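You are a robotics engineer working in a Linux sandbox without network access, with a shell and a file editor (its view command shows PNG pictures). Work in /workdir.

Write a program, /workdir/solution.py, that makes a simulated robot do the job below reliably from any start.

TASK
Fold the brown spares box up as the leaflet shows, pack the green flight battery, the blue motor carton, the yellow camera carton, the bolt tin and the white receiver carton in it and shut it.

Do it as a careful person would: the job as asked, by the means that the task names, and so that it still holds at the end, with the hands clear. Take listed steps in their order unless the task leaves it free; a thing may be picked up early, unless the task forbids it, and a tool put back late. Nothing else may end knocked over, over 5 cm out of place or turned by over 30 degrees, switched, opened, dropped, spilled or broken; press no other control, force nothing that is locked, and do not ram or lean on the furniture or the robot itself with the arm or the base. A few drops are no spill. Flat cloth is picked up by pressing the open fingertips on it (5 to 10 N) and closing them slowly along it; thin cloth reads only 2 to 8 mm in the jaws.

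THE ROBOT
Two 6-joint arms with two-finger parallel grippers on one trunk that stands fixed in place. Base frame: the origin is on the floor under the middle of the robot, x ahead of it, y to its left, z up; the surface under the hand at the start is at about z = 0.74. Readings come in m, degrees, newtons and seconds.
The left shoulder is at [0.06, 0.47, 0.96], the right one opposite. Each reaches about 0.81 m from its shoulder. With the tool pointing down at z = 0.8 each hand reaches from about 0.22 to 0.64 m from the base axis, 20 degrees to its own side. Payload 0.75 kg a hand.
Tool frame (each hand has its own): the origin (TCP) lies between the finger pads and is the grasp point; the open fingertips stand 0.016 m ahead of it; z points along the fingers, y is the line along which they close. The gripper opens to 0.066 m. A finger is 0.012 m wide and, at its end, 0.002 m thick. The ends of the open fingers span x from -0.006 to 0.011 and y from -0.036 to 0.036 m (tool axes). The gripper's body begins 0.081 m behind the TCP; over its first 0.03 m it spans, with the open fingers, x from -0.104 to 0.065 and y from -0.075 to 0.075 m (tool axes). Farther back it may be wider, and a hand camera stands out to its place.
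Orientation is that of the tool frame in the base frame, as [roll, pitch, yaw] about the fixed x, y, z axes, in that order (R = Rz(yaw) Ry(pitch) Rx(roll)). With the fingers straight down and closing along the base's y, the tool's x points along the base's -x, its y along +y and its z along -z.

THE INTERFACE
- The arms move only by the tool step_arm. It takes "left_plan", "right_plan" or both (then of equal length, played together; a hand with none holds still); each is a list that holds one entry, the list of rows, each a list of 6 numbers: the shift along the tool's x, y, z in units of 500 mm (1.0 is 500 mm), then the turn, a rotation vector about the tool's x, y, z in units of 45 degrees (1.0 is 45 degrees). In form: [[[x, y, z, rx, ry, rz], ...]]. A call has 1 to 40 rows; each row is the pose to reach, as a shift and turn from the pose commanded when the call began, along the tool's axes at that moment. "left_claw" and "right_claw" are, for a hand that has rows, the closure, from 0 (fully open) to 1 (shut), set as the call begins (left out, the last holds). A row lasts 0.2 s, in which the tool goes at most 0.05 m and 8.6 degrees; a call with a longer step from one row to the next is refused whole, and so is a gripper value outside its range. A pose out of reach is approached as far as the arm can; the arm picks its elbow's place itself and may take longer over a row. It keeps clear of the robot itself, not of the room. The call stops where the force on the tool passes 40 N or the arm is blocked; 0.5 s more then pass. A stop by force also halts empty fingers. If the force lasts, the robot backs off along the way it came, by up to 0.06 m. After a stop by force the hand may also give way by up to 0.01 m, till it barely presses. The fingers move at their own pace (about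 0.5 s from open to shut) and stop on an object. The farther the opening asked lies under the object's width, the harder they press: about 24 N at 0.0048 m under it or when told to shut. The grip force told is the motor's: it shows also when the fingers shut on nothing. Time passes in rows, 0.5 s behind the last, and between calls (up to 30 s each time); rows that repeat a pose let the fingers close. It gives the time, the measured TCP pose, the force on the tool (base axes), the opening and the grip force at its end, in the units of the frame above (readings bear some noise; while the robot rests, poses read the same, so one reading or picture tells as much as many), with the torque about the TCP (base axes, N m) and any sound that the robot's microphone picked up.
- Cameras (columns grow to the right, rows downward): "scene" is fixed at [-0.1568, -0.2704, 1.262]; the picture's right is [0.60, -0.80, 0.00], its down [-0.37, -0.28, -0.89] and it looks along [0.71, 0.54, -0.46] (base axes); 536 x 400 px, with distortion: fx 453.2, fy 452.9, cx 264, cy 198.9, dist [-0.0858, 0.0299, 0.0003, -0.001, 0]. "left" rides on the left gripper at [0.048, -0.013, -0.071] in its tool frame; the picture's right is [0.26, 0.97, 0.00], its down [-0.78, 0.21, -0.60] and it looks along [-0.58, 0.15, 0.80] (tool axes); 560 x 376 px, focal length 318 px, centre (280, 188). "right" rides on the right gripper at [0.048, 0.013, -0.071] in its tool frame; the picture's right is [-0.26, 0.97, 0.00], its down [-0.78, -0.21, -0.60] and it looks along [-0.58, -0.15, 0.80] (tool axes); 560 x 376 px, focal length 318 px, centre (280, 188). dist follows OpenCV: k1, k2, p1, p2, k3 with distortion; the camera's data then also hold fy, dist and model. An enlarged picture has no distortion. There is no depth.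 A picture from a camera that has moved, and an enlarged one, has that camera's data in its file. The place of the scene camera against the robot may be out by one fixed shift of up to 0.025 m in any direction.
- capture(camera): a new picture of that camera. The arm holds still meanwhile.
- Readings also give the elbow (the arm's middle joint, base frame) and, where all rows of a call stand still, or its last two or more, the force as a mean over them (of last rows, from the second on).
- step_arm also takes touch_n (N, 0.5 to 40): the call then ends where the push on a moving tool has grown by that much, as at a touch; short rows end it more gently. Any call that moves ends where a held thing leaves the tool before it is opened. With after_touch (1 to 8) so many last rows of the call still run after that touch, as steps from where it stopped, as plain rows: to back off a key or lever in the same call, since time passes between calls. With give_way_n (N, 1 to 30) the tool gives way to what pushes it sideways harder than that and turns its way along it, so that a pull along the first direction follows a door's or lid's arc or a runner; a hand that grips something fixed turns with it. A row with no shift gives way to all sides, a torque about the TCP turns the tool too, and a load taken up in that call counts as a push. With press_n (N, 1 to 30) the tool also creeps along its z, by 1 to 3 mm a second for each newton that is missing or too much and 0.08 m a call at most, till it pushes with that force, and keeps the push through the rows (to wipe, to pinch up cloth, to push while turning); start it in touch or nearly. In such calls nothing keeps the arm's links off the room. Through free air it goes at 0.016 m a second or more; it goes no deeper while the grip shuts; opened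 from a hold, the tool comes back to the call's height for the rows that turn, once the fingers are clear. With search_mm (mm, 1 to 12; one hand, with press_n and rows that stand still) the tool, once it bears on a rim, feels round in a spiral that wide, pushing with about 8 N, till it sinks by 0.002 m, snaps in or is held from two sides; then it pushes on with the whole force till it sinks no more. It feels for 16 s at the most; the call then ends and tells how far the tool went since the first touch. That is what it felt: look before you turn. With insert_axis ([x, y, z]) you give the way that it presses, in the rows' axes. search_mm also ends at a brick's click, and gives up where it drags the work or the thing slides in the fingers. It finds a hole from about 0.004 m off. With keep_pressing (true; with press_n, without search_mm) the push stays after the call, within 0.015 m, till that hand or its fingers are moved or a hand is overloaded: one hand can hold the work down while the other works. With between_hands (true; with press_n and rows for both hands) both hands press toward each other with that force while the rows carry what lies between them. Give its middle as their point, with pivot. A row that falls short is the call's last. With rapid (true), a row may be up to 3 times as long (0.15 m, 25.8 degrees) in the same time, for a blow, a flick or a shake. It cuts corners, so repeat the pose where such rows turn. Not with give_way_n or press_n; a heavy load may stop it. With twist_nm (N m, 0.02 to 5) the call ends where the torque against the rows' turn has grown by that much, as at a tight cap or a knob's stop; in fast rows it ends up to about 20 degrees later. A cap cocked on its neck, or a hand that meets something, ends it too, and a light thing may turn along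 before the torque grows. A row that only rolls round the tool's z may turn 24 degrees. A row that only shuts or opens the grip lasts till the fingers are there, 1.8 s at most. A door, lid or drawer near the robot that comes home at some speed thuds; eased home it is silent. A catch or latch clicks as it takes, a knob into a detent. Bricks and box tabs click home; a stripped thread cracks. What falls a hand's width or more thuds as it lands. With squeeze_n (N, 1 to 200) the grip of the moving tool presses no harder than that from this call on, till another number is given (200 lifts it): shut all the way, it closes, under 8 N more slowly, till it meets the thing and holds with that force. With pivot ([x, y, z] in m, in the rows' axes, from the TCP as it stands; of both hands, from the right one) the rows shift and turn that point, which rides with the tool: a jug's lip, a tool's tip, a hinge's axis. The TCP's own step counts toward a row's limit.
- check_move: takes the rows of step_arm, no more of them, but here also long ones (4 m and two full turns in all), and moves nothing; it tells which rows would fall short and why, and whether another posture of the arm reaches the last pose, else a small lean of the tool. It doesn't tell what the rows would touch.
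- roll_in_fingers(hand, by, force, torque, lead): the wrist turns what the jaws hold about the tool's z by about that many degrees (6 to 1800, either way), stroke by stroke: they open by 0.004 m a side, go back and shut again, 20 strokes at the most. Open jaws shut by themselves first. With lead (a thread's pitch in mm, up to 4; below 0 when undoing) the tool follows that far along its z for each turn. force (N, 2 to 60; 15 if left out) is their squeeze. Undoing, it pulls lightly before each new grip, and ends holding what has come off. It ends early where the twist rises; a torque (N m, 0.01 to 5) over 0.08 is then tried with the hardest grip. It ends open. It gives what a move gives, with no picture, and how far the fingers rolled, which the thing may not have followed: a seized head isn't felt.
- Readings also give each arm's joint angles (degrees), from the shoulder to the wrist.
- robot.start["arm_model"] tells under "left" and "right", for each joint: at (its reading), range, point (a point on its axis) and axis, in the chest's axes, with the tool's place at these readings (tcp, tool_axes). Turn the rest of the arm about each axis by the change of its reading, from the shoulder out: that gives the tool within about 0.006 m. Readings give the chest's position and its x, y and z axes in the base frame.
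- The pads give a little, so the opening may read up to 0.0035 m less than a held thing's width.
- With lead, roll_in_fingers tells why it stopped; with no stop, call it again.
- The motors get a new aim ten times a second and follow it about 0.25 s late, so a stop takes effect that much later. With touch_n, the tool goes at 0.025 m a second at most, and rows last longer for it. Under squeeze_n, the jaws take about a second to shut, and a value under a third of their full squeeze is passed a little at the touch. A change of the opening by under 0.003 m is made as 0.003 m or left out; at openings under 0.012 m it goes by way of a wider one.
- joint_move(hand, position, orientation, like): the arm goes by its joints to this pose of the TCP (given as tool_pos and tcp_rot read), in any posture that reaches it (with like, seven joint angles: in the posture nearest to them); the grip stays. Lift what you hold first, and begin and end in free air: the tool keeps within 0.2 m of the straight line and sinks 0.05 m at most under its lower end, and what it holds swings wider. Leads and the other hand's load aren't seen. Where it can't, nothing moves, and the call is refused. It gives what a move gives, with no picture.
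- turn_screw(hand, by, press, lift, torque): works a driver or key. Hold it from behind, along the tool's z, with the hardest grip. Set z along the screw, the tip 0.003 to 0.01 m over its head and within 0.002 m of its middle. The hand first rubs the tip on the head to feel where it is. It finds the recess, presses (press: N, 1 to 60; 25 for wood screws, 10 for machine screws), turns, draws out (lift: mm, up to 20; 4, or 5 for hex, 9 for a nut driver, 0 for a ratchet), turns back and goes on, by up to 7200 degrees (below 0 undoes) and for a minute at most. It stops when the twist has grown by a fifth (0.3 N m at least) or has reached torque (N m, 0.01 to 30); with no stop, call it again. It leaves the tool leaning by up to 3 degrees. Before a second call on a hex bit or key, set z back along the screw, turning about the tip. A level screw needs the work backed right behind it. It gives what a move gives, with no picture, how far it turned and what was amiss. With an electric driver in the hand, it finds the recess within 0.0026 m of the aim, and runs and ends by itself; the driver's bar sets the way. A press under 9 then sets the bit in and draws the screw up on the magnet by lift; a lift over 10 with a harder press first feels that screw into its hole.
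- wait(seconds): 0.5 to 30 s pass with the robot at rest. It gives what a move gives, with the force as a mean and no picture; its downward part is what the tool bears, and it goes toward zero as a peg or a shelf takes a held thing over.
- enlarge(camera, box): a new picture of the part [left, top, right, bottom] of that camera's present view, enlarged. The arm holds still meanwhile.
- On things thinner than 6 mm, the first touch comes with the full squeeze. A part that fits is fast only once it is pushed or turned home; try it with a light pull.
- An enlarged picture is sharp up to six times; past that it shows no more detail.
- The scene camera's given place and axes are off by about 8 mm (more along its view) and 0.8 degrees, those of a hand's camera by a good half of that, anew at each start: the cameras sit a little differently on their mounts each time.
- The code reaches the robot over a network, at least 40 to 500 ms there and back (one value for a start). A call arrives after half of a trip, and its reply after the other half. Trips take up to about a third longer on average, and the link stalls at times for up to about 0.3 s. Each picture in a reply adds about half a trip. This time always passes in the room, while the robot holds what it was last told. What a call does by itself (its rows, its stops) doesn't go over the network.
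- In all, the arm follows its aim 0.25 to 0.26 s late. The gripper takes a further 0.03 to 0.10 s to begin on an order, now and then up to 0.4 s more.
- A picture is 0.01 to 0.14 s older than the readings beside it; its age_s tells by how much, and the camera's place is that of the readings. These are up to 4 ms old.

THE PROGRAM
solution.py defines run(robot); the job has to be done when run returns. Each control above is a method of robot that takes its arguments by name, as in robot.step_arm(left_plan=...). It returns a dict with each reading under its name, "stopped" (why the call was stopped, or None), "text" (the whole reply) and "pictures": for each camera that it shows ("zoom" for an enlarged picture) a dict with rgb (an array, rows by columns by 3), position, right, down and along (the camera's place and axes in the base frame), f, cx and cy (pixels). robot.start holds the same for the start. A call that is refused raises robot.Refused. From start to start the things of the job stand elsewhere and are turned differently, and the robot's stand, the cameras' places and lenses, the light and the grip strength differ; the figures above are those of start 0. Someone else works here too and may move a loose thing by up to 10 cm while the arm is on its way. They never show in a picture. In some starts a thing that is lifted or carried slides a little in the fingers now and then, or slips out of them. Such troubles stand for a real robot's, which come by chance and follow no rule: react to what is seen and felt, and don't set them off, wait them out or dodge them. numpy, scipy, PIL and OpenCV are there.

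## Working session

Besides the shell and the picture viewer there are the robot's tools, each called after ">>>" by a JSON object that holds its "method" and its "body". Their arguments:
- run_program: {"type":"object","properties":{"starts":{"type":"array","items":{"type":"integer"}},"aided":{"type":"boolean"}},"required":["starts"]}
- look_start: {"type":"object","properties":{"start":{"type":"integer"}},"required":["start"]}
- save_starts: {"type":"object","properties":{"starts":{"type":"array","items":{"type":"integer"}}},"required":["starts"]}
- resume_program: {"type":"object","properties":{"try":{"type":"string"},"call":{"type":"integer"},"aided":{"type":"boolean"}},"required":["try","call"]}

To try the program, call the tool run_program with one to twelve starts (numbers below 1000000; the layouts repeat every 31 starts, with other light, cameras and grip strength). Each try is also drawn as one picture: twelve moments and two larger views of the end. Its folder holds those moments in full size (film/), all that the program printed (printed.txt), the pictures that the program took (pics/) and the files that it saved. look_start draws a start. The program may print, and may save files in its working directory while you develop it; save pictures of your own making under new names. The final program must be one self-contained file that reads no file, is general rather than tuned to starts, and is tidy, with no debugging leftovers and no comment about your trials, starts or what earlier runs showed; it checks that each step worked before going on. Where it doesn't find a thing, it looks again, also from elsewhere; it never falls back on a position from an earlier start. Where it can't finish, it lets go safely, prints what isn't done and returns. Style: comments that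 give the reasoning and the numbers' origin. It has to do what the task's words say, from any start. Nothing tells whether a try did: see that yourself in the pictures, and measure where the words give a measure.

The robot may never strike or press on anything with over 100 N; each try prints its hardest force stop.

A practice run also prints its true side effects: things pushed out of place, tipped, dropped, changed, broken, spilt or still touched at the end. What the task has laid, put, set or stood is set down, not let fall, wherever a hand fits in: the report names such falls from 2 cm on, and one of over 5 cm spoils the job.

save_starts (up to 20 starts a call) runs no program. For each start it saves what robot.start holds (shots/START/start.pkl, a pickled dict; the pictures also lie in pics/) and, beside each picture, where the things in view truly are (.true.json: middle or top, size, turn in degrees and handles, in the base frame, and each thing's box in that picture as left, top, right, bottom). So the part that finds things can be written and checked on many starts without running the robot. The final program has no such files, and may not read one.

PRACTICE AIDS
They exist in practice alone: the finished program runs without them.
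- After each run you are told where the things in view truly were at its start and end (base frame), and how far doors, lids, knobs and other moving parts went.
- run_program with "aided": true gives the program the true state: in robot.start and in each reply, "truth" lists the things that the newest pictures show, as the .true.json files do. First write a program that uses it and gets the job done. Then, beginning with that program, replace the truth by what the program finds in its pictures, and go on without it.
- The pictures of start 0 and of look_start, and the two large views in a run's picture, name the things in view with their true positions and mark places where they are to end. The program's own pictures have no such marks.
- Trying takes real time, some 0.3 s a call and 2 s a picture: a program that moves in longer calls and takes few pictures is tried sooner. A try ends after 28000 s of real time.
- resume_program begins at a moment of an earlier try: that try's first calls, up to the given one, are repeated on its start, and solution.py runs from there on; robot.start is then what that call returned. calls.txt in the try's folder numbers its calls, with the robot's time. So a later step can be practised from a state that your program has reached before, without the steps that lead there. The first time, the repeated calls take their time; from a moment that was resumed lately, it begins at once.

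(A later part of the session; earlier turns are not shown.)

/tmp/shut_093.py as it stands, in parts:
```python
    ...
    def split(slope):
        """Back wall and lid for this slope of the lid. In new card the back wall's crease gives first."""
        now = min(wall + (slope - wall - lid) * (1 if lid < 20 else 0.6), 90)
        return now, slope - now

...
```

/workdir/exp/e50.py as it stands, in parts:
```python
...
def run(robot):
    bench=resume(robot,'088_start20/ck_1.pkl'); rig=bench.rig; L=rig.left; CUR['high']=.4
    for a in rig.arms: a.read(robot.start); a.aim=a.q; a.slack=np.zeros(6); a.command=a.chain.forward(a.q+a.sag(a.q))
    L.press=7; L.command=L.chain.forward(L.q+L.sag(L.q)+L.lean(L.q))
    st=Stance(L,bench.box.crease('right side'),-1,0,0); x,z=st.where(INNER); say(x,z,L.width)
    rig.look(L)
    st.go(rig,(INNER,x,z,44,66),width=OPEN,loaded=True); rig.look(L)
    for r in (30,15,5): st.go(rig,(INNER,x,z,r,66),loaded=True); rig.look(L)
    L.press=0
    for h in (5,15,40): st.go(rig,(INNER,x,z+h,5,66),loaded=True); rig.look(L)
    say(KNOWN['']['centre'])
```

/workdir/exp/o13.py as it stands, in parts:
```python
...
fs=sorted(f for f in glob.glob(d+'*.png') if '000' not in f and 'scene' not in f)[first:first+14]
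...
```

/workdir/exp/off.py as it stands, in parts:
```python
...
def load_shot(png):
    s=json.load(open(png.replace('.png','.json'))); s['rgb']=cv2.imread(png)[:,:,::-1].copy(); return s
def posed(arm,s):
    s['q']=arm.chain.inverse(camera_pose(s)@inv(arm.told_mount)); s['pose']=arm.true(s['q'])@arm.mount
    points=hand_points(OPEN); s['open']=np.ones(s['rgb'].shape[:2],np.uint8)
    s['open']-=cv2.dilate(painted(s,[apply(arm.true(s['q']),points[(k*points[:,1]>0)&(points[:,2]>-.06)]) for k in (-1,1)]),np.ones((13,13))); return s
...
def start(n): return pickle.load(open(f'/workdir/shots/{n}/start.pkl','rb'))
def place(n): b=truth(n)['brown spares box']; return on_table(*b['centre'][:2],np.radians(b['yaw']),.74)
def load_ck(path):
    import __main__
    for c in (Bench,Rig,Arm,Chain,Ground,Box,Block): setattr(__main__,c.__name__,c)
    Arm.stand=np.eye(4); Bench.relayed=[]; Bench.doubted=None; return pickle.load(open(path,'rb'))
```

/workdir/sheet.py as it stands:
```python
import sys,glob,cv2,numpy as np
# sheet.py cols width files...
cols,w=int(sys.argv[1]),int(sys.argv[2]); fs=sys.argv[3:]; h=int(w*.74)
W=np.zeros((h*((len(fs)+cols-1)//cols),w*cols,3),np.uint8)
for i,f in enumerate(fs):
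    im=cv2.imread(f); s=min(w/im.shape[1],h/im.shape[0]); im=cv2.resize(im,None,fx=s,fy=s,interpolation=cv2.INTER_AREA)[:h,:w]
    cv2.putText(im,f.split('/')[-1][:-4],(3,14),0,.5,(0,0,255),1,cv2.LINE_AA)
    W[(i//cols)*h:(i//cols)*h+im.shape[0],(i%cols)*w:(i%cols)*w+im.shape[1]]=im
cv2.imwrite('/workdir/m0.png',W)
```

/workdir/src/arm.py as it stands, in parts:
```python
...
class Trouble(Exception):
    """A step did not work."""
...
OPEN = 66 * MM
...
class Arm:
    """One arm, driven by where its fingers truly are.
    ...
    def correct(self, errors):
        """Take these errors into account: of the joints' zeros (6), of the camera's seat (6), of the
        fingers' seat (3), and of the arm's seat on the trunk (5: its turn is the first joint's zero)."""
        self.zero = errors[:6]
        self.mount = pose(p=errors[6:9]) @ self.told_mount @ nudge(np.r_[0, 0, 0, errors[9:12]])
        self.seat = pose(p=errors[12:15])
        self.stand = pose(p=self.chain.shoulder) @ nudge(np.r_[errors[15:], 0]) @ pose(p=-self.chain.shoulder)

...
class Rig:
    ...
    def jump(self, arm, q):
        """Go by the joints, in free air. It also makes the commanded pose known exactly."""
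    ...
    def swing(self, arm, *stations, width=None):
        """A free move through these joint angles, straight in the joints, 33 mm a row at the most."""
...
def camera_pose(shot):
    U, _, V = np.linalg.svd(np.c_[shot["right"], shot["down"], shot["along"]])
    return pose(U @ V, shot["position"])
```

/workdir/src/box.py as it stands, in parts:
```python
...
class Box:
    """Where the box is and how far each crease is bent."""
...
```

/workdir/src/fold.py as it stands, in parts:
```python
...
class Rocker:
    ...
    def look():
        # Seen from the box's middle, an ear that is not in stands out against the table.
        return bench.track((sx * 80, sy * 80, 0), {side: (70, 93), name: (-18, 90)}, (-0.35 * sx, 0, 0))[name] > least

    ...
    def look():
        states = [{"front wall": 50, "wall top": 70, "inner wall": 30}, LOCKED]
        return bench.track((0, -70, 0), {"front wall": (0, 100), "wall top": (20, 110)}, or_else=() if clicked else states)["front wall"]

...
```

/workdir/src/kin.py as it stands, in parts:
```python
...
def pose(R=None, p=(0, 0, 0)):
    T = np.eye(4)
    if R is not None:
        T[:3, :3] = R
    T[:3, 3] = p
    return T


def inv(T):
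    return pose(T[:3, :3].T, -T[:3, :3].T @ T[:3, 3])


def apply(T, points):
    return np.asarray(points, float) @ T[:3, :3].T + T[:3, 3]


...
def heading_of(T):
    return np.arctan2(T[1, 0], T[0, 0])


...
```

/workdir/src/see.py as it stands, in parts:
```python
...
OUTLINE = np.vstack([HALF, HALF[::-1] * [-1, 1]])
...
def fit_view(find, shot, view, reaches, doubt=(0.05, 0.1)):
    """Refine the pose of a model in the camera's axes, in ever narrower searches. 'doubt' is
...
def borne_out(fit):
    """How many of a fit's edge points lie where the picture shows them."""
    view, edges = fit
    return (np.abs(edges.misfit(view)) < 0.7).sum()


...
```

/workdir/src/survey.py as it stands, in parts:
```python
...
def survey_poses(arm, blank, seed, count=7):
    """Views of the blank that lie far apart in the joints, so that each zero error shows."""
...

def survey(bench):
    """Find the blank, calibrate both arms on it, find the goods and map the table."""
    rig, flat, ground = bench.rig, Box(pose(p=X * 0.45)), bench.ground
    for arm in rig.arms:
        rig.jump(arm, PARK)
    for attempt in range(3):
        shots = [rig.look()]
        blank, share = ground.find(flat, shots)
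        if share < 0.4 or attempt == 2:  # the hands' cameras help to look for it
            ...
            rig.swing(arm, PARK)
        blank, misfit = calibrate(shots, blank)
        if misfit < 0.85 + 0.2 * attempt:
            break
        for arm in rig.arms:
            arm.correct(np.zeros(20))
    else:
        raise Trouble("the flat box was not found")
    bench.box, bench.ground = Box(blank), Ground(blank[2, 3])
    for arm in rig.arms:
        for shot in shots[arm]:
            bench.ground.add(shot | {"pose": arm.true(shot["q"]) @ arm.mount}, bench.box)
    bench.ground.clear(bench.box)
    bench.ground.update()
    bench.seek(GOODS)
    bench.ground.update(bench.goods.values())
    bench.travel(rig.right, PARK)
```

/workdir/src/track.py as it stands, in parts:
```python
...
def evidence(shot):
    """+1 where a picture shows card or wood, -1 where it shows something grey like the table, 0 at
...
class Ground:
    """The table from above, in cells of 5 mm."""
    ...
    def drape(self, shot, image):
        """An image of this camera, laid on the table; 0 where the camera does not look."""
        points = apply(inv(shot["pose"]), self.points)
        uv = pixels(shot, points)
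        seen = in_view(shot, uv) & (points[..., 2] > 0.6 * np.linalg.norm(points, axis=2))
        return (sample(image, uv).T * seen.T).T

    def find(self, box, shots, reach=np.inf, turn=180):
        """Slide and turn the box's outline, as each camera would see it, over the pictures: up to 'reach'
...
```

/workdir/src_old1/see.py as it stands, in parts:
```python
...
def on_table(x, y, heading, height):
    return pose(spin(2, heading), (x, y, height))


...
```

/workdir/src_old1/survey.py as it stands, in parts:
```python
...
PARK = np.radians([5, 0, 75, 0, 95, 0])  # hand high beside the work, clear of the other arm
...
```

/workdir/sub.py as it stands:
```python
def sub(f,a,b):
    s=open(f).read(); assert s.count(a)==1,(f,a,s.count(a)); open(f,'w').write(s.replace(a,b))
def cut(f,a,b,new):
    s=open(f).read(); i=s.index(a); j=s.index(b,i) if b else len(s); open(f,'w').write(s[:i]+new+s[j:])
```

```bash
cd /workdir; cat src/track.py; sed -n 1,200p src/see.py; ls runs/099_start32/pics | head -20
```

```text
from box import *
# ---------------------------------------------------------------- finding the box

def colours(shot):
    """Brightness as a share of the table's, brownness beyond the table's, and tint (how far green
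    lies under the mean of red and blue). The table is what is grey and not dark."""
    if "colours" not in shot:
        rgb = cv2.GaussianBlur(shot["rgb"].astype(np.float32), (3, 3), 0)
        light = rgb.sum(2)
        brown, tint = (rgb @ np.float32([[1, 1], [0, -2], [-1, 1]]) / (light[..., None] + 60)).transpose(2, 0, 1)
        grey = (np.abs(brown - 0.01) < 0.07) & (np.abs(tint) < 0.04) & (light > 200) & (shot["open"] > 0)
        level = np.percentile(brown[grey], 35) if grey.any() else 0.0
        grey &= np.abs(brown - level) < 0.02
        shot["colours"] = light / (np.median(light[grey]) if grey.any() else 350.0), brown - np.float32(level), tint
    return shot["colours"]


def evidence(shot):
    """+1 where a picture shows card or wood, -1 where it shows something grey like the table, 0 at
    the robot and at all that has a colour. Under any lamp card is 0.13 browner than the table."""
    if "evidence" not in shot:
        light, brown, tint = colours(shot)
        known = (light > np.where(brown > 0.06, 0.25, 0.5)) & (np.abs(tint + 0.01) < 0.06) & (np.abs(brown - 0.08) < 0.14)
        shot["evidence"] = np.float32(np.clip((brown - 0.06) / 0.03, -1, 1) * known * shot["open"])
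    return shot["evidence"]


class Ground:
    """The table from above, in cells of 5 mm."""

    CELL = 5 * MM
    LOW = np.array([0.1, -0.7])
    SHAPE = (160, 320)
    EDGE = 0.32  # the table's near edge lies before this x, wherever the robot stands

    def __init__(self, height):
        self.height = height
        self.points = np.dstack([np.indices(self.SHAPE).transpose(1, 2, 0) * self.CELL + self.LOW,
                                 np.full(self.SHAPE, height)])
        self.votes = np.zeros(self.SHAPE + (3,), np.float32)  # seen at all, as table, as wood

    def drape(self, shot, image):
        """An image of this camera, laid on the table; 0 where the camera does not look."""
        points = apply(inv(shot["pose"]), self.points)
        uv = pixels(shot, points)
        seen = in_view(shot, uv) & (points[..., 2] > 0.6 * np.linalg.norm(points, axis=2))
        return (sample(image, uv).T * seen.T).T

    def find(self, box, shots, reach=np.inf, turn=180):
        """Slide and turn the box's outline, as each camera would see it, over the pictures: up to 'reach'
        and 'turn' degrees from its place. Returns its best place and the share of the outline and of a
        grey rim round it that fits there."""
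        views = [(shot["pose"][:3, 3] - np.r_[box.place[:2, 3], self.height], np.float32(self.drape(shot, evidence(shot)))) for shot in shots]
        allowed = np.linalg.norm(self.points[..., :2] - box.place[:2, 3], axis=2) < reach
        slabs, rim, found = Box(np.eye(4), box.angle).slabs(), np.ones((11, 11)), []
        for heading in heading_of(box.place) + np.radians(range(-turn, turn + 1, 3)):
            fits = 0
            for eye, seen in views:
                inside = np.zeros((161, 161), np.uint8)
                for slab in slabs:
                    rays = slab @ spin(2, heading).T - eye
                    cells = (eye + rays * eye[2] / np.maximum(-rays[:, 2:], 0.03))[:, 1::-1] / self.CELL + 80
                    cv2.fillConvexPoly(inside, cv2.convexHull(np.int32(cells * 16)), 1, shift=4)
                stencil = (2 * np.float32(inside) - cv2.dilate(inside, rim)) * (1 - 0.7 * np.float32(cv2.erode(inside, rim)))
                fits += cv2.filter2D(seen, -1, stencil / np.abs(stencil).sum(), borderType=cv2.BORDER_CONSTANT) * allowed
            found.append((fits.max() / len(shots), heading, np.unravel_index(fits.argmax(), fits.shape)))
        share, heading, cell = max(found)
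        return pose(spin(2, heading), self.points[cell]), share

    def add(self, shot, box):
        """Count what a picture shows of each cell; the box hides what lies behind it."""
        light, brown, tint = colours(shot)
        grey = (np.abs(brown) < 0.035) & (np.abs(tint) < 0.035) & (np.abs(light - 0.95) < 0.42)
        shown = shot["open"] * (1 - cv2.dilate(painted(shot, box.slabs()), np.ones((7, 7))))
        self.votes += self.drape(shot, np.float32(np.dstack([shown, shown * grey, shown * (evidence(shot) > 0.5)])))

    def clear(self, box):
        """Under the box and just round it there is nothing else."""
        under = np.zeros(self.SHAPE, np.uint8)
        for slab in box.slabs():
            cv2.fillConvexPoly(under, cv2.convexHull(np.int32((slab[:, :2] - self.LOW)[:, ::-1] / self.CELL + 0.5)), 1)
        self.votes[cv2.dilate(under, np.ones((5, 5))) > 0] = 99, 99, 0

    def update(self, goods=()):
        """How far each cell lies from all that is on the table ('to_things'), and from all but the
        goods and the board that they stand on ('to_tall'). What was not seen counts as a thing."""
        seen, grey, wood = self.votes.transpose(2, 0, 1)
        x = self.points[..., 0]
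        bare = (grey > 0.45 * seen + 0.1) | (x < self.EDGE)
        under = np.zeros(self.SHAPE, bool)
        for thing in goods:
            under |= thing.distance(self.points) < 0.025
        parts = cv2.connectedComponents(np.uint8((wood > 0.45 * seen + 0.1) | under))[1]
        self.board = np.isin(parts, parts[under]) & ~bare

        def distance(free):
            things = cv2.morphologyEx(np.uint8(~free), cv2.MORPH_OPEN, np.ones((3, 3)))
            return (cv2.distanceTransform(1 - things, cv2.DIST_L2, 5) - cv2.distanceTransform(things, cv2.DIST_L2, 5)) * self.CELL

        self.to_things, self.to_tall = distance(bare), distance(bare | self.board)

    def at(self, cells, points):
        i = np.clip(np.rint((points[..., :2] - self.LOW) / self.CELL).astype(int), 0, np.array(self.SHAPE) - 1)
        return cells[i[..., 0], i[..., 1]]


def outline_edges(box, shot, reach):
    """For each panel, the edges that the camera sees against the table. Of a cut edge's two
    corners, that one counts whose one face is turned to the camera and the other away."""
    cover, found, expected = np.float32(painted(shot, box.slabs())), {}, 0
    for name, panel in PANELS.items():
        view = inv(shot["pose"]) @ box.frame(name)
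        eye, outward = inv(view)[:3, 3], np.cross(panel.along, Z)
        upper = (eye[2] > CARD / 2) != (((eye - panel.rim) * outward).sum(1) > 0)
        points, outward = panel.rim + np.outer(upper, Z) * CARD, outward + np.outer(2 * upper - 1, Z)
        uv, n = normals(shot, view, points, panel.along, outward)
        beyond = uv[:, None] + np.array([2.5, 6])[:, None] * n[:, None]
        free = (sample(cover, beyond).sum(1) == 0) & in_view(shot, uv, 8) & (apply(view, points)[:, 2] > 0.05)
        free &= sample(shot["open"], beyond).all(1)
        if free.any():
            found[name] = card_edges(shot, view, points[free], panel.along[free], outward[free], reach)
            expected += (sample(evidence(shot), beyond[free])[:, 1] != 0).sum()
    return found, expected


def refit(box, shots, loose, search=True):
    """Fit the box's place and the creases {name: (least, most)} to pictures, with a 'search' over their
    whole range or from where they are; all other bent creases may give a little. Returns the share of
    its outline that the pictures bear out, and the box."""
    names, known = [name for name in PANELS if name in loose or box.angle[name]], box.angle
    views = [inv(shot["pose"]) for shot in shots]
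    for reach in (26, 13, 6, 3):
        if search and reach in (26, 6):
            for name, (least, most) in loose.items():
                trials = [box.bent({name: a}) for a in np.arange(least, most + 1, 3.0)]
                box = max(trials, key=lambda b: sum(np.vdot(np.float32(painted(s, b.slabs())), evidence(s)) for s in shots)
                          - 3 * abs(b.angle[name] - box.angle[name]))
        found = [outline_edges(box, shot, reach) for shot in shots]
        prior = np.array([(box if name in loose else Box(box.place, known)).angle[name] for name in names])
        doubt = np.array([8 if name in loose else 1 for name in names])  # degrees, for the cost of a pixel

        def moved(x):
            return Box(box.place @ on_table(x[0] * 0.01, x[1] * 0.01, x[2] * 0.07, 0), known | dict(zip(names, prior + doubt * x[3:])))

        def offsets(b):
            return np.concatenate([[]] + [e.misfit(view @ b.frame(name)) for view, (edges, _) in zip(views, found)
                                          for name, e in edges.items()])

        def misfit(x):
            scale = max(0.7, reach / 6)
            off = offsets(moved(x)) / scale
            return np.r_[x, scale * np.sign(off) * np.sqrt(np.log1p(off ** 2))]

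        box = moved(least_squares(misfit, np.zeros(3 + len(names)), max_nfev=8, ftol=1e-3).x)
    return (np.abs(offsets(box)) < 1.6).sum() / max(sum(expected for _, expected in found), 60), box
from arm import *
# ---------------------------------------------------------------- pictures

def layers(shot):
    """Brightness and brownness. Card is far redder than blue under any lamp; the table, the
    walls and the robot are grey. The 60 keeps the grain of dark places down."""
    if "light" not in shot:
        rgb = shot["rgb"].astype(np.float32)
        shot["light"] = rgb.sum(2)
        shot["brown"] = (rgb[..., 0] - rgb[..., 2]) / (shot["light"] + 60)
    return shot["light"], shot["brown"]


def normals(shot, view, points, along, outward):
    """Pixels of edge points and the edges' normals in the picture, pointing outward."""
    uv = pixels(shot, apply(view, points))
    t = pixels(shot, apply(view, points + along * MM)) - uv
    n = np.c_[t[:, 1], -t[:, 0]] / (np.linalg.norm(t, axis=1)[:, None] + 1e-9)
    out = pixels(shot, apply(view, points + outward * MM)) - uv
    return uv, n * np.sign((n * out).sum(1))[:, None]


def steepest_fall(image, uv, n, reach):
    """Where, within 'reach' pixels along each normal, the image falls most over 3 pixels."""
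    k = np.arange(-reach - 2, reach + 2.1, 0.5)
    lines = uv[:, None] + k[None, :, None] * n[:, None]
    side = np.c_[n[:, 1], -n[:, 0]][:, None]
    values = sum(sample(image, lines + side * d) for d in (-1.5, 0, 1.5)) / 3
    fall = cv2.GaussianBlur(values[:, :-6] - values[:, 6:], (5, 1), 0)
    i, r = fall[:, 1:-1].argmax(1) + 1, np.arange(len(uv))
    a, b, c = fall[r, i - 1], fall[r, i], fall[r, i + 1]
    offset = k[i + 3] + np.clip(0.25 * (a - c) / np.minimum(a - 2 * b + c, -1e-6), -0.5, 0.5)
    return uv + offset[:, None] * n, b


class Edges:
    """Points of a model's edges and where a picture shows them."""

    def __init__(self, shot, points, n, hits, keep):
        self.shot, self.points, self.n, self.hits = shot, points[keep], n[keep], hits[keep]

    def misfit(self, view):
        return ((pixels(self.shot, apply(view, self.points)) - self.hits) * self.n).sum(1)


def finger_edges(shot, view, reach):
    """The outline of the two open fingertips, dark against what lies behind."""
    points, along, outward = [], [], []
    for k in (-1, 1):
        for a, b, out in (((9.0, 35.2, 14), (13.0, 43.8, -6), (1, 0, 0)),
                          ((7.1, 33, 16), (0.1, 33, 16), (0, -1, 0)),
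                          ((-2.1, 33.2, 14), (-10.2, 35.4, -9), (0, -1, 0))):
            a, b, out = np.multiply([a, b, out], [1, k, 1])
            points += list(np.linspace(a, b, 8) * MM)
            along += [unit(b - a)] * 8
            outward += [out] * 8
    points = np.array(points)
    uv, n = normals(shot, view, points, np.array(along), np.array(outward, float))
    hits, rise = steepest_fall(-layers(shot)[0], uv, n, reach)
    return Edges(shot, points, n, hits, rise > 50)


# Half the outline of the flat blank (mm), from a rectified picture of it. Origin: the middle of
# the floor panel, on the table; y runs toward the lid.
HALF = np.array([(36, -200), (38, -203), (69, -203), (71, -200), (90.8, -200), (94.3, -144), (100.3, -144),
                 (100.3, -148), (136.5, -148), (146, -128), (146, -89.2), (148, -89.2), (148, 89.2),
                 (146, 89.2), (146, 128), (136.5, 148), (100.3, 148), (93, 149.6), (101, 151.3), (109.5, 157),
                 (118, 167.5), (127, 182), (135, 197.5), (135, 293), (93, 309.6), (92.7, 316.7), (87, 317),
                 (76, 359.6)]) * MM
OUTLINE = np.vstack([HALF, HALF[::-1] * [-1, 1]])
CARD = 3 * MM


def rim_points(polygon, step=6 * MM):
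    """Points along the sides of a polygon (counter-clockwise), with the sides' directions."""
    points, along = [], []
    for a, b in zip(polygon, np.roll(polygon, -1, 0)):
        length = np.linalg.norm(b - a)
        if length > 8 * MM:
            n = int(length / step)
            points += list(a + (np.arange(n)[:, None] + 0.5) / n * (b - a))
            along += [(b - a) / length] * n
    return np.pad(points, ((0, 0), (0, 1))), np.pad(along, ((0, 0), (0, 1)))


def card_edges(shot, view, points, along, outward, reach):
    """Where card gives way to something grey that is not a dark finger in front of it."""
    light, brown = layers(shot)
    uv, n = normals(shot, view, points, along, outward)
    hits, fall = steepest_fall(brown, uv, n, reach)
    inner, outer = sample(light, hits[:, None] + np.array([-3, 3])[:, None] * n[:, None]).T
    keep = (fall > 0.05) & in_view(shot, hits) & (outer > 0.45 * inner) & (apply(view, points)[:, 2] > 0.03)
    return Edges(shot, points, n, hits, keep)


def blank_edges(shot, view, reach):
    points, along = rim_points(OUTLINE)
    outward = np.cross(along, Z)
    # Where the cut face is in view, the outline is its lower edge.
    points[:, 2] = np.where(((inv(view)[:3, 3] - points) * outward).sum(1) > 0, 0, CARD)
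    return card_edges(shot, view, points, along, outward, reach)


def fit_view(find, shot, view, reaches, doubt=(0.05, 0.1)):
    """Refine the pose of a model in the camera's axes, in ever narrower searches. 'doubt' is
    how far (m, radians) it may go for the cost of one pixel."""
    for reach in reaches:
        edges = find(shot, view, reach)
        x = least_squares(lambda x: np.r_[edges.misfit(nudge(x) @ view), x / np.repeat(doubt, 3)],
                          np.zeros(6), loss="cauchy", f_scale=max(0.4, reach / 8), x_scale=0.01, max_nfev=25).x
        view = nudge(x) @ view
    return view, find(shot, view, reaches[-1])


def borne_out(fit):
    """How many of a fit's edge points lie where the picture shows them."""
    view, edges = fit
    return (np.abs(edges.misfit(view)) < 0.7).sum()


def calibrate(shots, blank):
    """Find the errors of each arm's build, and the blank's place, from pictures
    {arm: [shot]} that show the flat blank beyond the open fingers. Returns the blank's pose
    and the misfit, which is about 0.6 if all agrees."""
    seen = {}
    for arm, series in shots.items():
        bright = dict(series[0], rgb=np.percentile([s["rgb"] for s in series], 75, axis=0))
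        bright.pop("light", None)
        # A finger has several edges side by side, so the fit begins from all round the camera's given seat.
        fits = [fit_view(finger_edges, bright, pose(p=p) @ inv(arm.mount), (20, 10, 5, 2), (0.01, 0.003))
                for p in product((-0.009, 0, 0.009), repeat=3)]
        tips = max(fits, key=borne_out)
        fits = [fit_view(blank_edges, shot, inv(shot["pose"]) @ shot["blank"], (20, 10, 5, 3)) for shot in series]
        seen[arm] = tips[1], [fit for fit in fits if borne_out(fit) > max(50, 0.8 * len(fit[1].points))]
        if borne_out(tips) < 40 or len(seen[arm][1]) < 4:  # the fingertips have 48 points
            return blank, np.inf
    # The spreads follow the robot's data sheet: the hand is off by some degrees, the camera's seat by
    # 5 mm and 0.4 degrees. A picture's own pose may be off by 0.5 mm and 0.1 degrees (play in the gears).
    spread = np.r_[np.radians([0.8, 0.6, 0.6, 2.4, 2, 2.2]), [5 * MM] * 3, np.radians([0.45] * 3),
                   [1 * MM] * 3, [3 * MM] * 3, np.radians([0.35] * 2)]
    play = np.r_[[0.5 * MM] * 3, np.radians([0.1] * 3)]
    base = np.r_[blank[:2, 3], np.arctan2(blank[1, 0], blank[0, 0]), blank[2, 3]]

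    def whitened(edges, view):
        """The edges' own best view and the matrix that weighs a step from it."""
        fit = least_squares(lambda x: edges.misfit(nudge(x) @ view), np.zeros(6), loss="cauchy", f_scale=0.4, x_scale=0.01)
        info = fit.jac.T @ fit.jac / 0.6 ** 2 + np.eye(6)
        return nudge(fit.x) @ view, np.linalg.cholesky(np.linalg.inv(np.linalg.inv(info) + np.diag(play ** 2))).T

    measured = {arm: [(e.shot["q"], *whitened(e, view)) for view, e in views]
                for arm, (_, views) in seen.items()}

    def unpack(x):
        for arm, errors in zip(seen, x[4:].reshape(-1, len(spread))):
            arm.correct(errors * spread)
        return on_table(*(base + x[:4] * [0.03, 0.03, 0.1, 0.002]))

    def misfit(x):
        B, out = unpack(x), [x]
        for arm, (tips, _) in seen.items():
            out.append(tips.misfit(inv(arm.mount)) / 1.0)
            for q, view, weight in measured[arm]:
                D = inv(arm.true(q) @ arm.mount) @ B @ inv(view)
                out.append(weight @ np.r_[D[:3, 3], rotvec(D[:3, :3])])
        return np.concatenate(out)

    fit = least_squares(misfit, np.zeros(4 + len(spread) * len(seen)), loss="soft_l1", f_scale=2)
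    return unpack(fit.x), np.sqrt(np.mean(fit.fun ** 2))
000_left.json
000_left.png
000_right.json
000_right.png
000_scene.json
000_scene.png
003_scene.json
003_scene.png
006_left.json
006_left.png
009_left.json
009_left.png
011_left.json
011_left.png
014_left.json
014_left.png
017_left.json
017_left.png
020_left.json
020_left.png
```

```bash
cd /workdir; ls runs/099_start32/pics/*.png | xargs -n1 basename | tr '\n' ' '; P=runs/099_start32/pics; python3 sheet.py 3 536 $P/000_scene.png $P/003_scene.png $P/006_left.png $P/009_left.png $P/011_left.png $P/014_left.png
```

```text
000_left.png 000_right.png 000_scene.png 003_scene.png 006_left.png 009_left.png 011_left.png 014_left.png 017_left.png 020_left.png 023_left.png 027_right.png 029_right.png 032_right.png 034_right.png 037_right.png 039_right.png 042_right.png 045_scene.png 048_left.png 050_left.png 053_left.png 056_left.png 058_left.png 061_left.png 064_left.png 068_right.png 070_right.png 072_right.png 075_right.png 077_right.png 079_right.png 082_right.png 085_scene.png 087_left.png 089_left.png 092_left.png 095_right.png 098_right.png 100_right.png 104_left.png 106_left.png 108_left.png 111_left.png 115_left.png 117_left.png 119_left.png 123_right.png 125_right.png 128_right.png 130_right.png 132_right.png 134_right.png 136_right.png 
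```

View /workdir/m0.png

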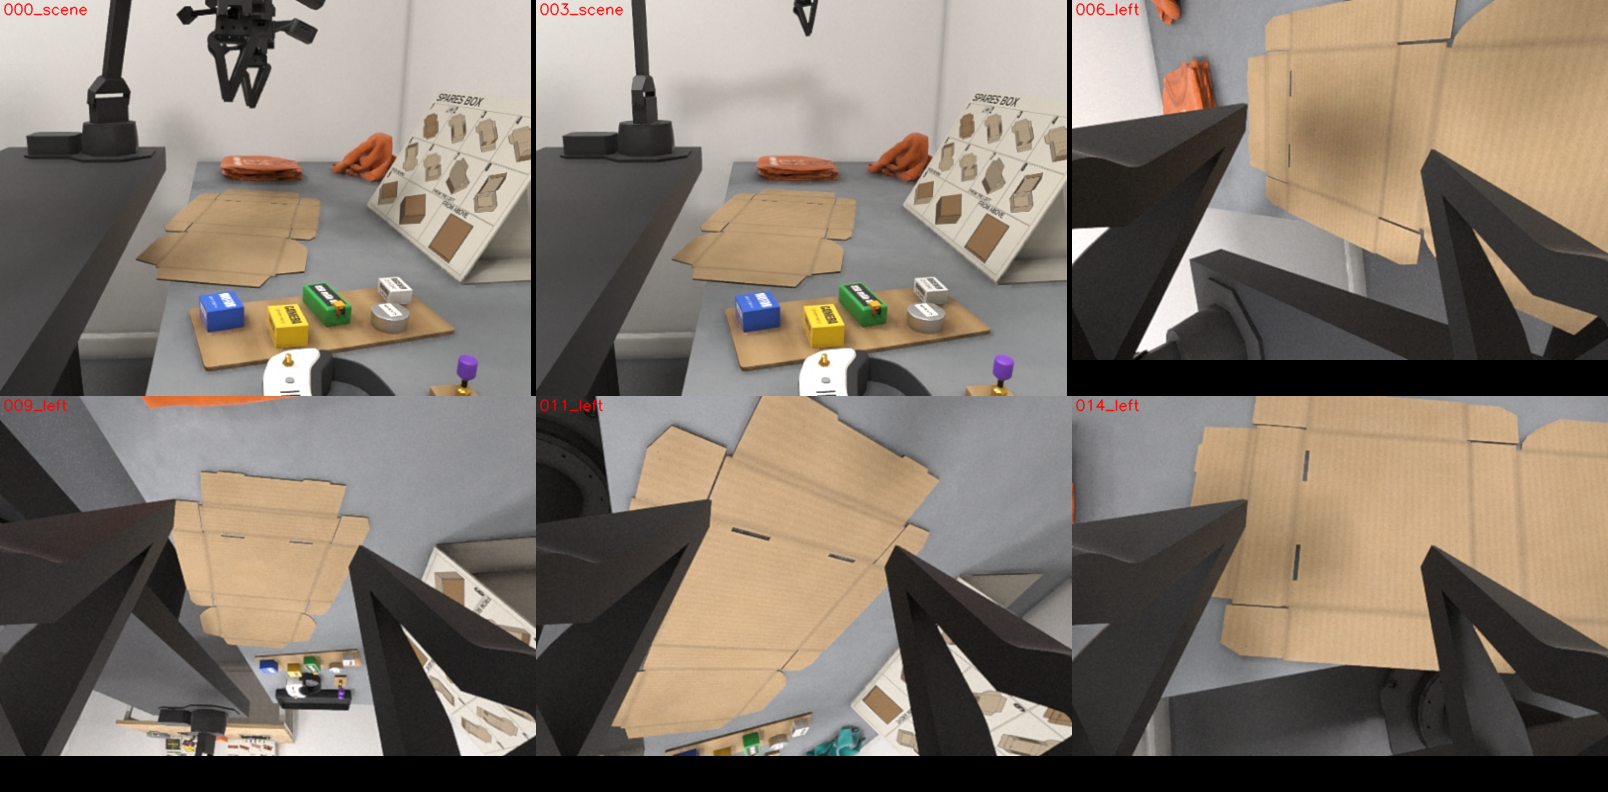

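```bash
cd /workdir/exp; cat > o23.py <<'E'
from off import *
P='/workdir/runs/099_start32/pics/'
s=load_shot(P+'003_scene.png'); s['pose']=camera_pose(s); s['open']=np.ones(s['rgb'].shape[:2],np.uint8)
g=Ground(.74); B,share=g.find(Box(pose(p=X*.45)),[s]); print(B[:2,3],np.degrees(heading_of(B)),share)
T=place(1); B2,share=g.find(Box(T),[s],.06,15); print(B2[:2,3],np.degrees(heading_of(B2)),share,T[:2,3],np.degrees(heading_of(T)))
im=np.uint8(127+127*g.drape(s,evidence(s))); im=cv2.cvtColor(im,cv2.COLOR_GRAY2BGR); im=cv2.resize(im,None,fx=4,fy=4,interpolation=cv2.INTER_NEAREST)
for b,c in ((B,(0,0,255)),(B2,(0,255,0)),(T,(255,0,0))):
    p=apply(b,np.pad(OUTLINE,((0,0),(0,1)))); cv2.polylines(im,[np.int32(((p[:,1::-1]-g.LOW[::-1])/g.CELL+.5)*4)],True,c)
cv2.imwrite('/workdir/m0.png',im[::-1,::-1])
arm=Arm('left',start(1))
for n in ('006','009','011','014','017','020','023'):
    h=posed(arm,load_shot(P+n+'_left.png')); print(n,[round(float(g.find(Box(b),[h],.09,9)[1]),2) for b in (B,B2)])
E
python3 o23.py
```

```text
[0.33 0.17] -18.0 0.63435316
[0.36 0.32] 167.0 0.6277118 [0.39 0.28] 167.0
006 [0.48, 0.57]
009 [0.62, 0.67]
011 [0.51, 0.5]
014 [0.34, 0.33]
017 [0.38, 0.42]
020 [0.53, 0.6]
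023 [0.44, 0.5]
```

View /workdir/m0.png

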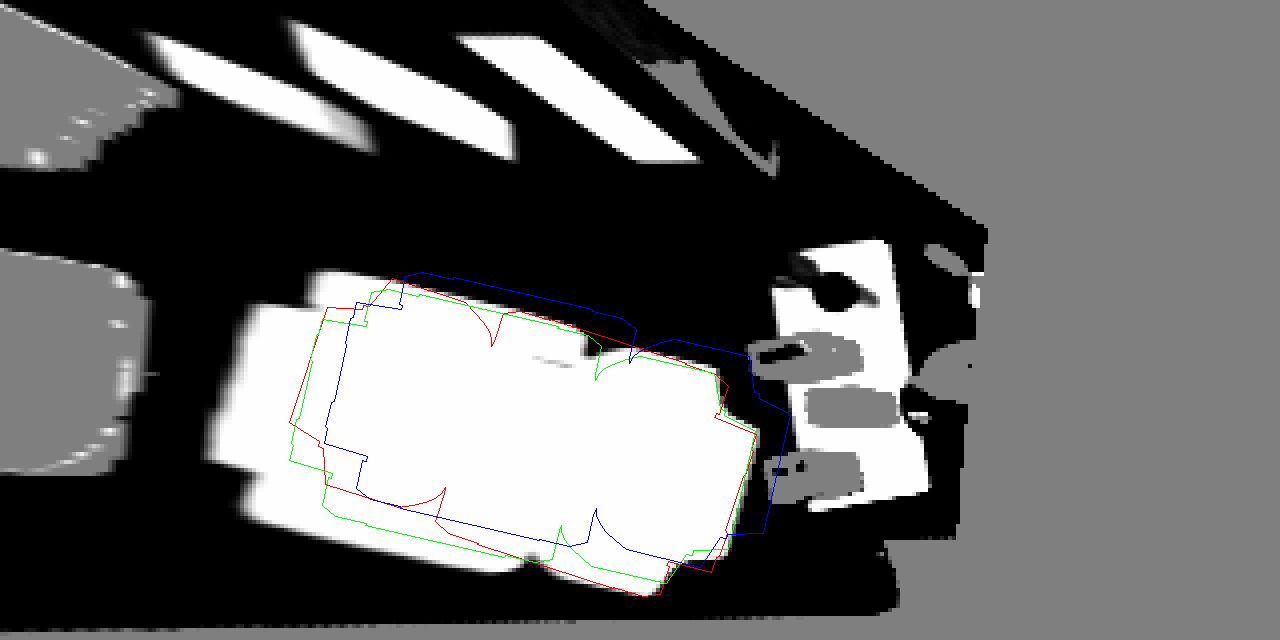

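```bash
cd /workdir; cat exp/o13.py; cat > e1.py <<'E'
from sub import *
f='src/see.py'
cut(f,"def calibrate(shots, blank):","    # The spreads follow",'''def fingertips(arm, shots):
    """The fit of the open fingertips, which are the same in all pictures of a hand's camera. A finger
    has several edges side by side, so the fit begins from all round the camera's given seat."""
    bright = dict(shots[0], rgb=np.percentile([s["rgb"] for s in shots], 75, axis=0))
    bright.pop("light", None)
    return max((fit_view(finger_edges, bright, pose(p=p) @ inv(arm.mount), (20, 10, 5, 2), (0.01, 0.003))
                for p in product((-0.009, 0, 0.009), repeat=3)), key=borne_out)


def calibrate(seen, blank):
    """Find the errors of each arm's build, and the blank's place, from {arm: (the fingertips' edges,
    fits of the flat blank)}. Returns the blank's pose and the misfit, which is about 0.5 if all agrees."""
''')
f='src/survey.py'
cut(f,"def survey(bench):","    bench.box, bench.ground = Box(blank)",'''def blank_fits(ground, shots, blank):
    """The blank's outline fitted to each picture by itself, from near this place; the good fits only."""
    fits = [fit_view(blank_edges, shot, inv(shot["pose"]) @ ground.find(Box(blank), [shot], 0.12, 12)[0], (20, 10, 5, 3)) for shot in shots]
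    return [fit for fit in fits if borne_out(fit) > max(50, 0.8 * len(fit[1].points))]


def measure(ground, shots, blank):
    """Calibrate on the pictures {arm: [shot]}. Returns the blank's pose and the misfit. From afar the
    blank looks much the same end for end (its middle is at y = 0.08), so both ways are tried."""
    fits = max(({arm: blank_fits(ground, shots[arm], way) for arm in shots} for way in (blank, blank @ on_table(0, 0.16, np.pi, 0))),
               key=lambda fits: sum(borne_out(fit) for arm in fits for fit in fits[arm]))
    places = [edges.shot["pose"] @ view for arm in fits for view, edges in fits[arm]]
    if places:
        middle = np.median(places, axis=0)
        blank = on_table(*middle[:2, 3], heading_of(middle), ground.height)
    tips = {arm: fingertips(arm, shots[arm]) for arm in shots}
    if any(borne_out(tips[arm]) < 40 or len(fits[arm]) < 4 for arm in shots):  # the fingertips have 48 points
        return blank, np.inf
    return calibrate({arm: (tips[arm][1], fits[arm]) for arm in shots}, blank)


def survey(bench):
    """Find the blank, calibrate both arms on it, find the goods and map the table."""
    rig, flat, ground = bench.rig, Box(pose(p=X * 0.45)), bench.ground
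    for arm in rig.arms:
        rig.jump(arm, PARK)
    for attempt in range(4):
        if attempt % 2 == 0:  # every other time, it goes by what the last close views have shown
            shots = [rig.look()]
            blank, share = ground.find(flat, shots)
            if share < 0.4 or attempt:  # the hands' cameras help to look for it
                for arm in rig.arms:
                    for turn in (-25, 15, 50):
                        rig.swing(arm, PARK + np.radians([turn, -10, 0, 0, -25, 0]), width=OPEN)
                        shots.append(rig.look(arm))
                    rig.swing(arm, PARK)
                blank = ground.find(flat, shots)[0]
        shots = {arm: [] for arm in rig.arms}
        for arm in rig.arms:
            for q in survey_poses(arm, blank, attempt):
                rig.swing(arm, q, width=OPEN)
                shots[arm].append(rig.look(arm))
            rig.swing(arm, PARK)
        blank, misfit = measure(ground, shots, blank)
        if misfit < 0.85 + 0.15 * attempt:
            break
        for arm in rig.arms:
            arm.correct(np.zeros(20))
    else:
        raise Trouble("the flat box was not found")
''')
E
PYTHONPATH=. python3 e1.py; cat > exp/o24.py <<'E'
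from off import *
import os,time,re
import survey as S
for d in sys.argv[1:]:
    n=int(d.split('start')[1])%31; P=d+'/pics/'; fs=sorted(f for f in os.listdir(P) if f.endswith('.png') and not f.startswith('000'))
    s=load_shot(P+fs[0]); s['pose']=camera_pose(s); s['open']=np.ones(s['rgb'].shape[:2],np.uint8)
    g=Ground(.74); B,share=g.find(Box(pose(p=X*.45)),[s]); T=place(n)
    st=start(n); arms=[]
    for side in ('left','right'):
        h=load_shot(P+'000_'+side+'.png'); a=Arm(side,st); arms.append(a)
    ck=glob.glob(d+'/ck_1.pkl')
    if ck:
        arms=load_ck(ck[0])['bench'].rig.arms
        for a in arms: a.correct(np.zeros(20))
    shots={a:[posed(a,load_shot(P+f)) for f in fs[1:15] if a.side in f] for a in arms}
    counts=[]; f0=S.blank_fits
    def bf(*a): r=f0(*a); counts.append(len(r)); return r
    S.blank_fits=bf; t=time.time(); C,m=measure(g,shots,B); S.blank_fits=f0
    print(d[-12:],'scene',round(float(share),2),((B-T)[:2,3]*1000).round(),round(np.degrees(heading_of(inv(T)@B))),'fits',counts,'cal',round(m,2),((C-T)[:3,3]*1000).round(1),round(time.time()-t),'s',flush=True)
E
cd exp; (python3 o24.py /workdir/runs/099_start{32,31,36,38,47,50} > /tmp/a.txt &) ; python3 o24.py /workdir/runs/099_start{51,55,57,58,60,61}; sleep 5; cat /tmp/a.txt; grep -h "^cal" /workdir/runs/099_*/log.txt | head -14 | tr '\n' ';'
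```

```text
from off import *
import see
run,n=sys.argv[1],int(sys.argv[2]); first=int(sys.argv[3]) if len(sys.argv)>3 else 0
d=f'/workdir/runs/{run}_start{n}/pics/'
class R: start=start(n)
rig=Rig(R)
fs=sorted(f for f in glob.glob(d+'*.png') if '000' not in f and 'scene' not in f)[first:first+14]
g=Ground(.74); flat=Box(pose(p=X*.45))
sc=load_shot(d+'003_scene.png'); sc['pose']=camera_pose(sc); sc['open']=np.ones(sc['rgb'].shape[:2],np.uint8)
blank,share=g.find(flat,[sc]); print('scene',share,(blank-place(n))[:3,3]*1000,np.degrees(heading_of(inv(place(n))@blank)))
shots={a:[] for a in rig.arms}
for f in fs:
    a=rig.left if 'left' in f else rig.right
    s=posed(a,load_shot(f)); s['blank'],sh=g.find(Box(blank),[s],0.09,9); s['f_']=f; shots[a].append(s)
    print(f[-13:],round(sh,2),(s['blank']-place(n))[:3,3]*1000,np.degrees(heading_of(inv(place(n))@s['blank'])).round(1))
B,m=calibrate(shots,blank); print(m,(B-place(n))[:3,3]*1000)
ims=[]
for a in rig.arms:
    print(a.side,np.degrees(a.zero),(a.mount-a.told_mount)[:3,3]*1000,a.seat[:3,3]*1000)
    for s in shots[a]:
        view0=inv(a.true(s['q'])@a.mount)@B
        view,e=fit_view(blank_edges,s,inv(s['pose'])@s['blank'],(20,10,5,3))
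        D=view0@inv(view); e0=blank_edges(s,view0,5)
        print(s['f_'][-13:],(np.abs(e.misfit(view))<.7).sum(),len(e.points),'D',D[:3,3]*1000,np.degrees(rotvec(D[:3,:3])),'px',np.median(np.abs(e0.misfit(view0))).round(2))
        im=s['rgb'][:,:,::-1].copy()
        for p in pixels(s,apply(view,e.points)): cv2.circle(im,tuple(np.int32(p+.5)),1,(0,0,255))
        ims.append(im)
    bright=dict(shots[a][0],rgb=np.percentile([s['rgb'] for s in shots[a]],75,axis=0)); bright.pop('light',None)
    t=finger_edges(bright,inv(a.mount),3); print('tips',len(t.points),t.misfit(inv(a.mount)).round(1))
    im=np.uint8(bright['rgb'][:,:,::-1]).copy()
    for p in pixels(bright,apply(inv(a.mount),t.points)): cv2.circle(im,tuple(np.int32(p+.5)),1,(0,0,255))
    ims.append(im)
cv2.imwrite('/workdir/m0.png',cv2.resize(np.vstack([np.hstack(ims[i:i+4]) for i in (0,4,8,12)]),None,fx=.6,fy=.6,interpolation=cv2.INTER_AREA))
/099_start51 scene 0.87 [12. -2.] 1 fits [7, 7, 0, 0] cal 0.4 [0.3 2.3 0.4] 11 s
/099_start55 scene 0.81 [-30.  14.] 2 fits [7, 7, 0, 0] cal 0.51 [-3.4  4.6  0.4] 15 s
/099_start57 scene 0.83 [ 1. 57.] -1 fits [7, 7, 0, 0] cal 0.52 [ 7.4 -1.9 -0.2] 12 s
/099_start58 scene 0.83 [-12.  54.] -1 fits [7, 7, 0, 0] cal 0.49 [ 4.7 -1.6  0.3] 12 s
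/099_start60 scene 0.85 [-13.  16.] 0 fits [7, 7, 0, 0] cal 0.44 [-0.3  6.5 -0. ] 12 s
/099_start61 scene 0.88 [10. 27.] -1 fits [7, 7, 0, 0] cal 0.41 [-1.3  1.8 -0.1] 12 s
/099_start32 scene 0.63 [ -56. -107.] 175 fits [0, 0, 7, 7] cal 0.49 [ 5.  -1.3  0.7] 12 s
/099_start31 scene 0.75 [ 9. 40.] 0 fits [7, 7, 0, 0] cal 0.44 [1.1 2.4 0.3] 14 s
/099_start36 scene 0.84 [ 9. 35.] 0 fits [7, 7, 0, 0] cal 0.52 [-4.3  5.6  0.8] 12 s
/099_start38 scene 0.78 [21.  5.] 1 fits [7, 7, 0, 0] cal 0.51 [-1.7  1.6  0.4] 11 s
/099_start47 scene 0.82 [-3. 29.] -1 fits [7, 6, 0, 0] cal 0.5 [3.2 3.4 0. ] 12 s
/099_start50 scene 0.85 [11. 26.] 0 fits [7, 6, 0, 0] cal 0.69 [ 2.4 -1.1  1.2] 12 s
cal 0.45 [1.1 2.6 0.3];cal inf [ -56. -107.    0.];cal inf [ -56. -107.    0.];cal inf [ -56. -107.    0.];cal 0.52 [-4.3  5.8  0.8];cal 0.51 [-1.7  1.6  0.4];cal 0.51 [ 3.6  4.5 -0.2];cal 0.69 [ 2.4 -1.   1.2];cal 0.4 [0.4 2.3 0.4];cal 0.51 [-3.7  4.8  0.4];cal 0.53 [ 7.3 -1.6 -0.2];cal 0.5 [ 4.5 -1.3  0.3];cal 0.44 [-0.5  6.8 -0. ];cal 0.42 [-1.3  2.  -0.1];
```

```bash
cd /workdir && cat parts.txt && python3 build.py $(cat parts.txt) && wc solution.py && wc src/*.py && cat build.py
```

```text
src/kin.py src/lens.py src/arm.py src/see.py src/box.py src/track.py src/goods.py src/bench.py src/survey.py src/fold.py src/pack.py src/shut.py src/main.py
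  2163  14763 106995 solution.py
   284   1815  13600 src/arm.py
   237   1684  12918 src/bench.py
    56    121   3017 src/blank.py
    74    465   3566 src/box.py
   521   3770  26181 src/fold.py
   105    803   5757 src/goods.py
   130    641   4404 src/kin.py
    34    234   1422 src/lens.py
    72    323   2596 src/main.py
   161   1151   8172 src/pack.py
   164   1158   8181 src/see.py
   130   1032   6849 src/shut.py
    85    582   4526 src/survey.py
   155   1157   9046 src/track.py
  2208  14936 110235 total
import sys,re
# usage: build.py part1.py part2.py ... -> solution.py
out=[]
for f in sys.argv[1:]:
    t=open(f).read()
    t=re.sub(r'(?m)^from \w+ import \*.*\n','',t)
    out.append(t)
open('/workdir/solution.py','w').write('\n\n'.join(out))
```

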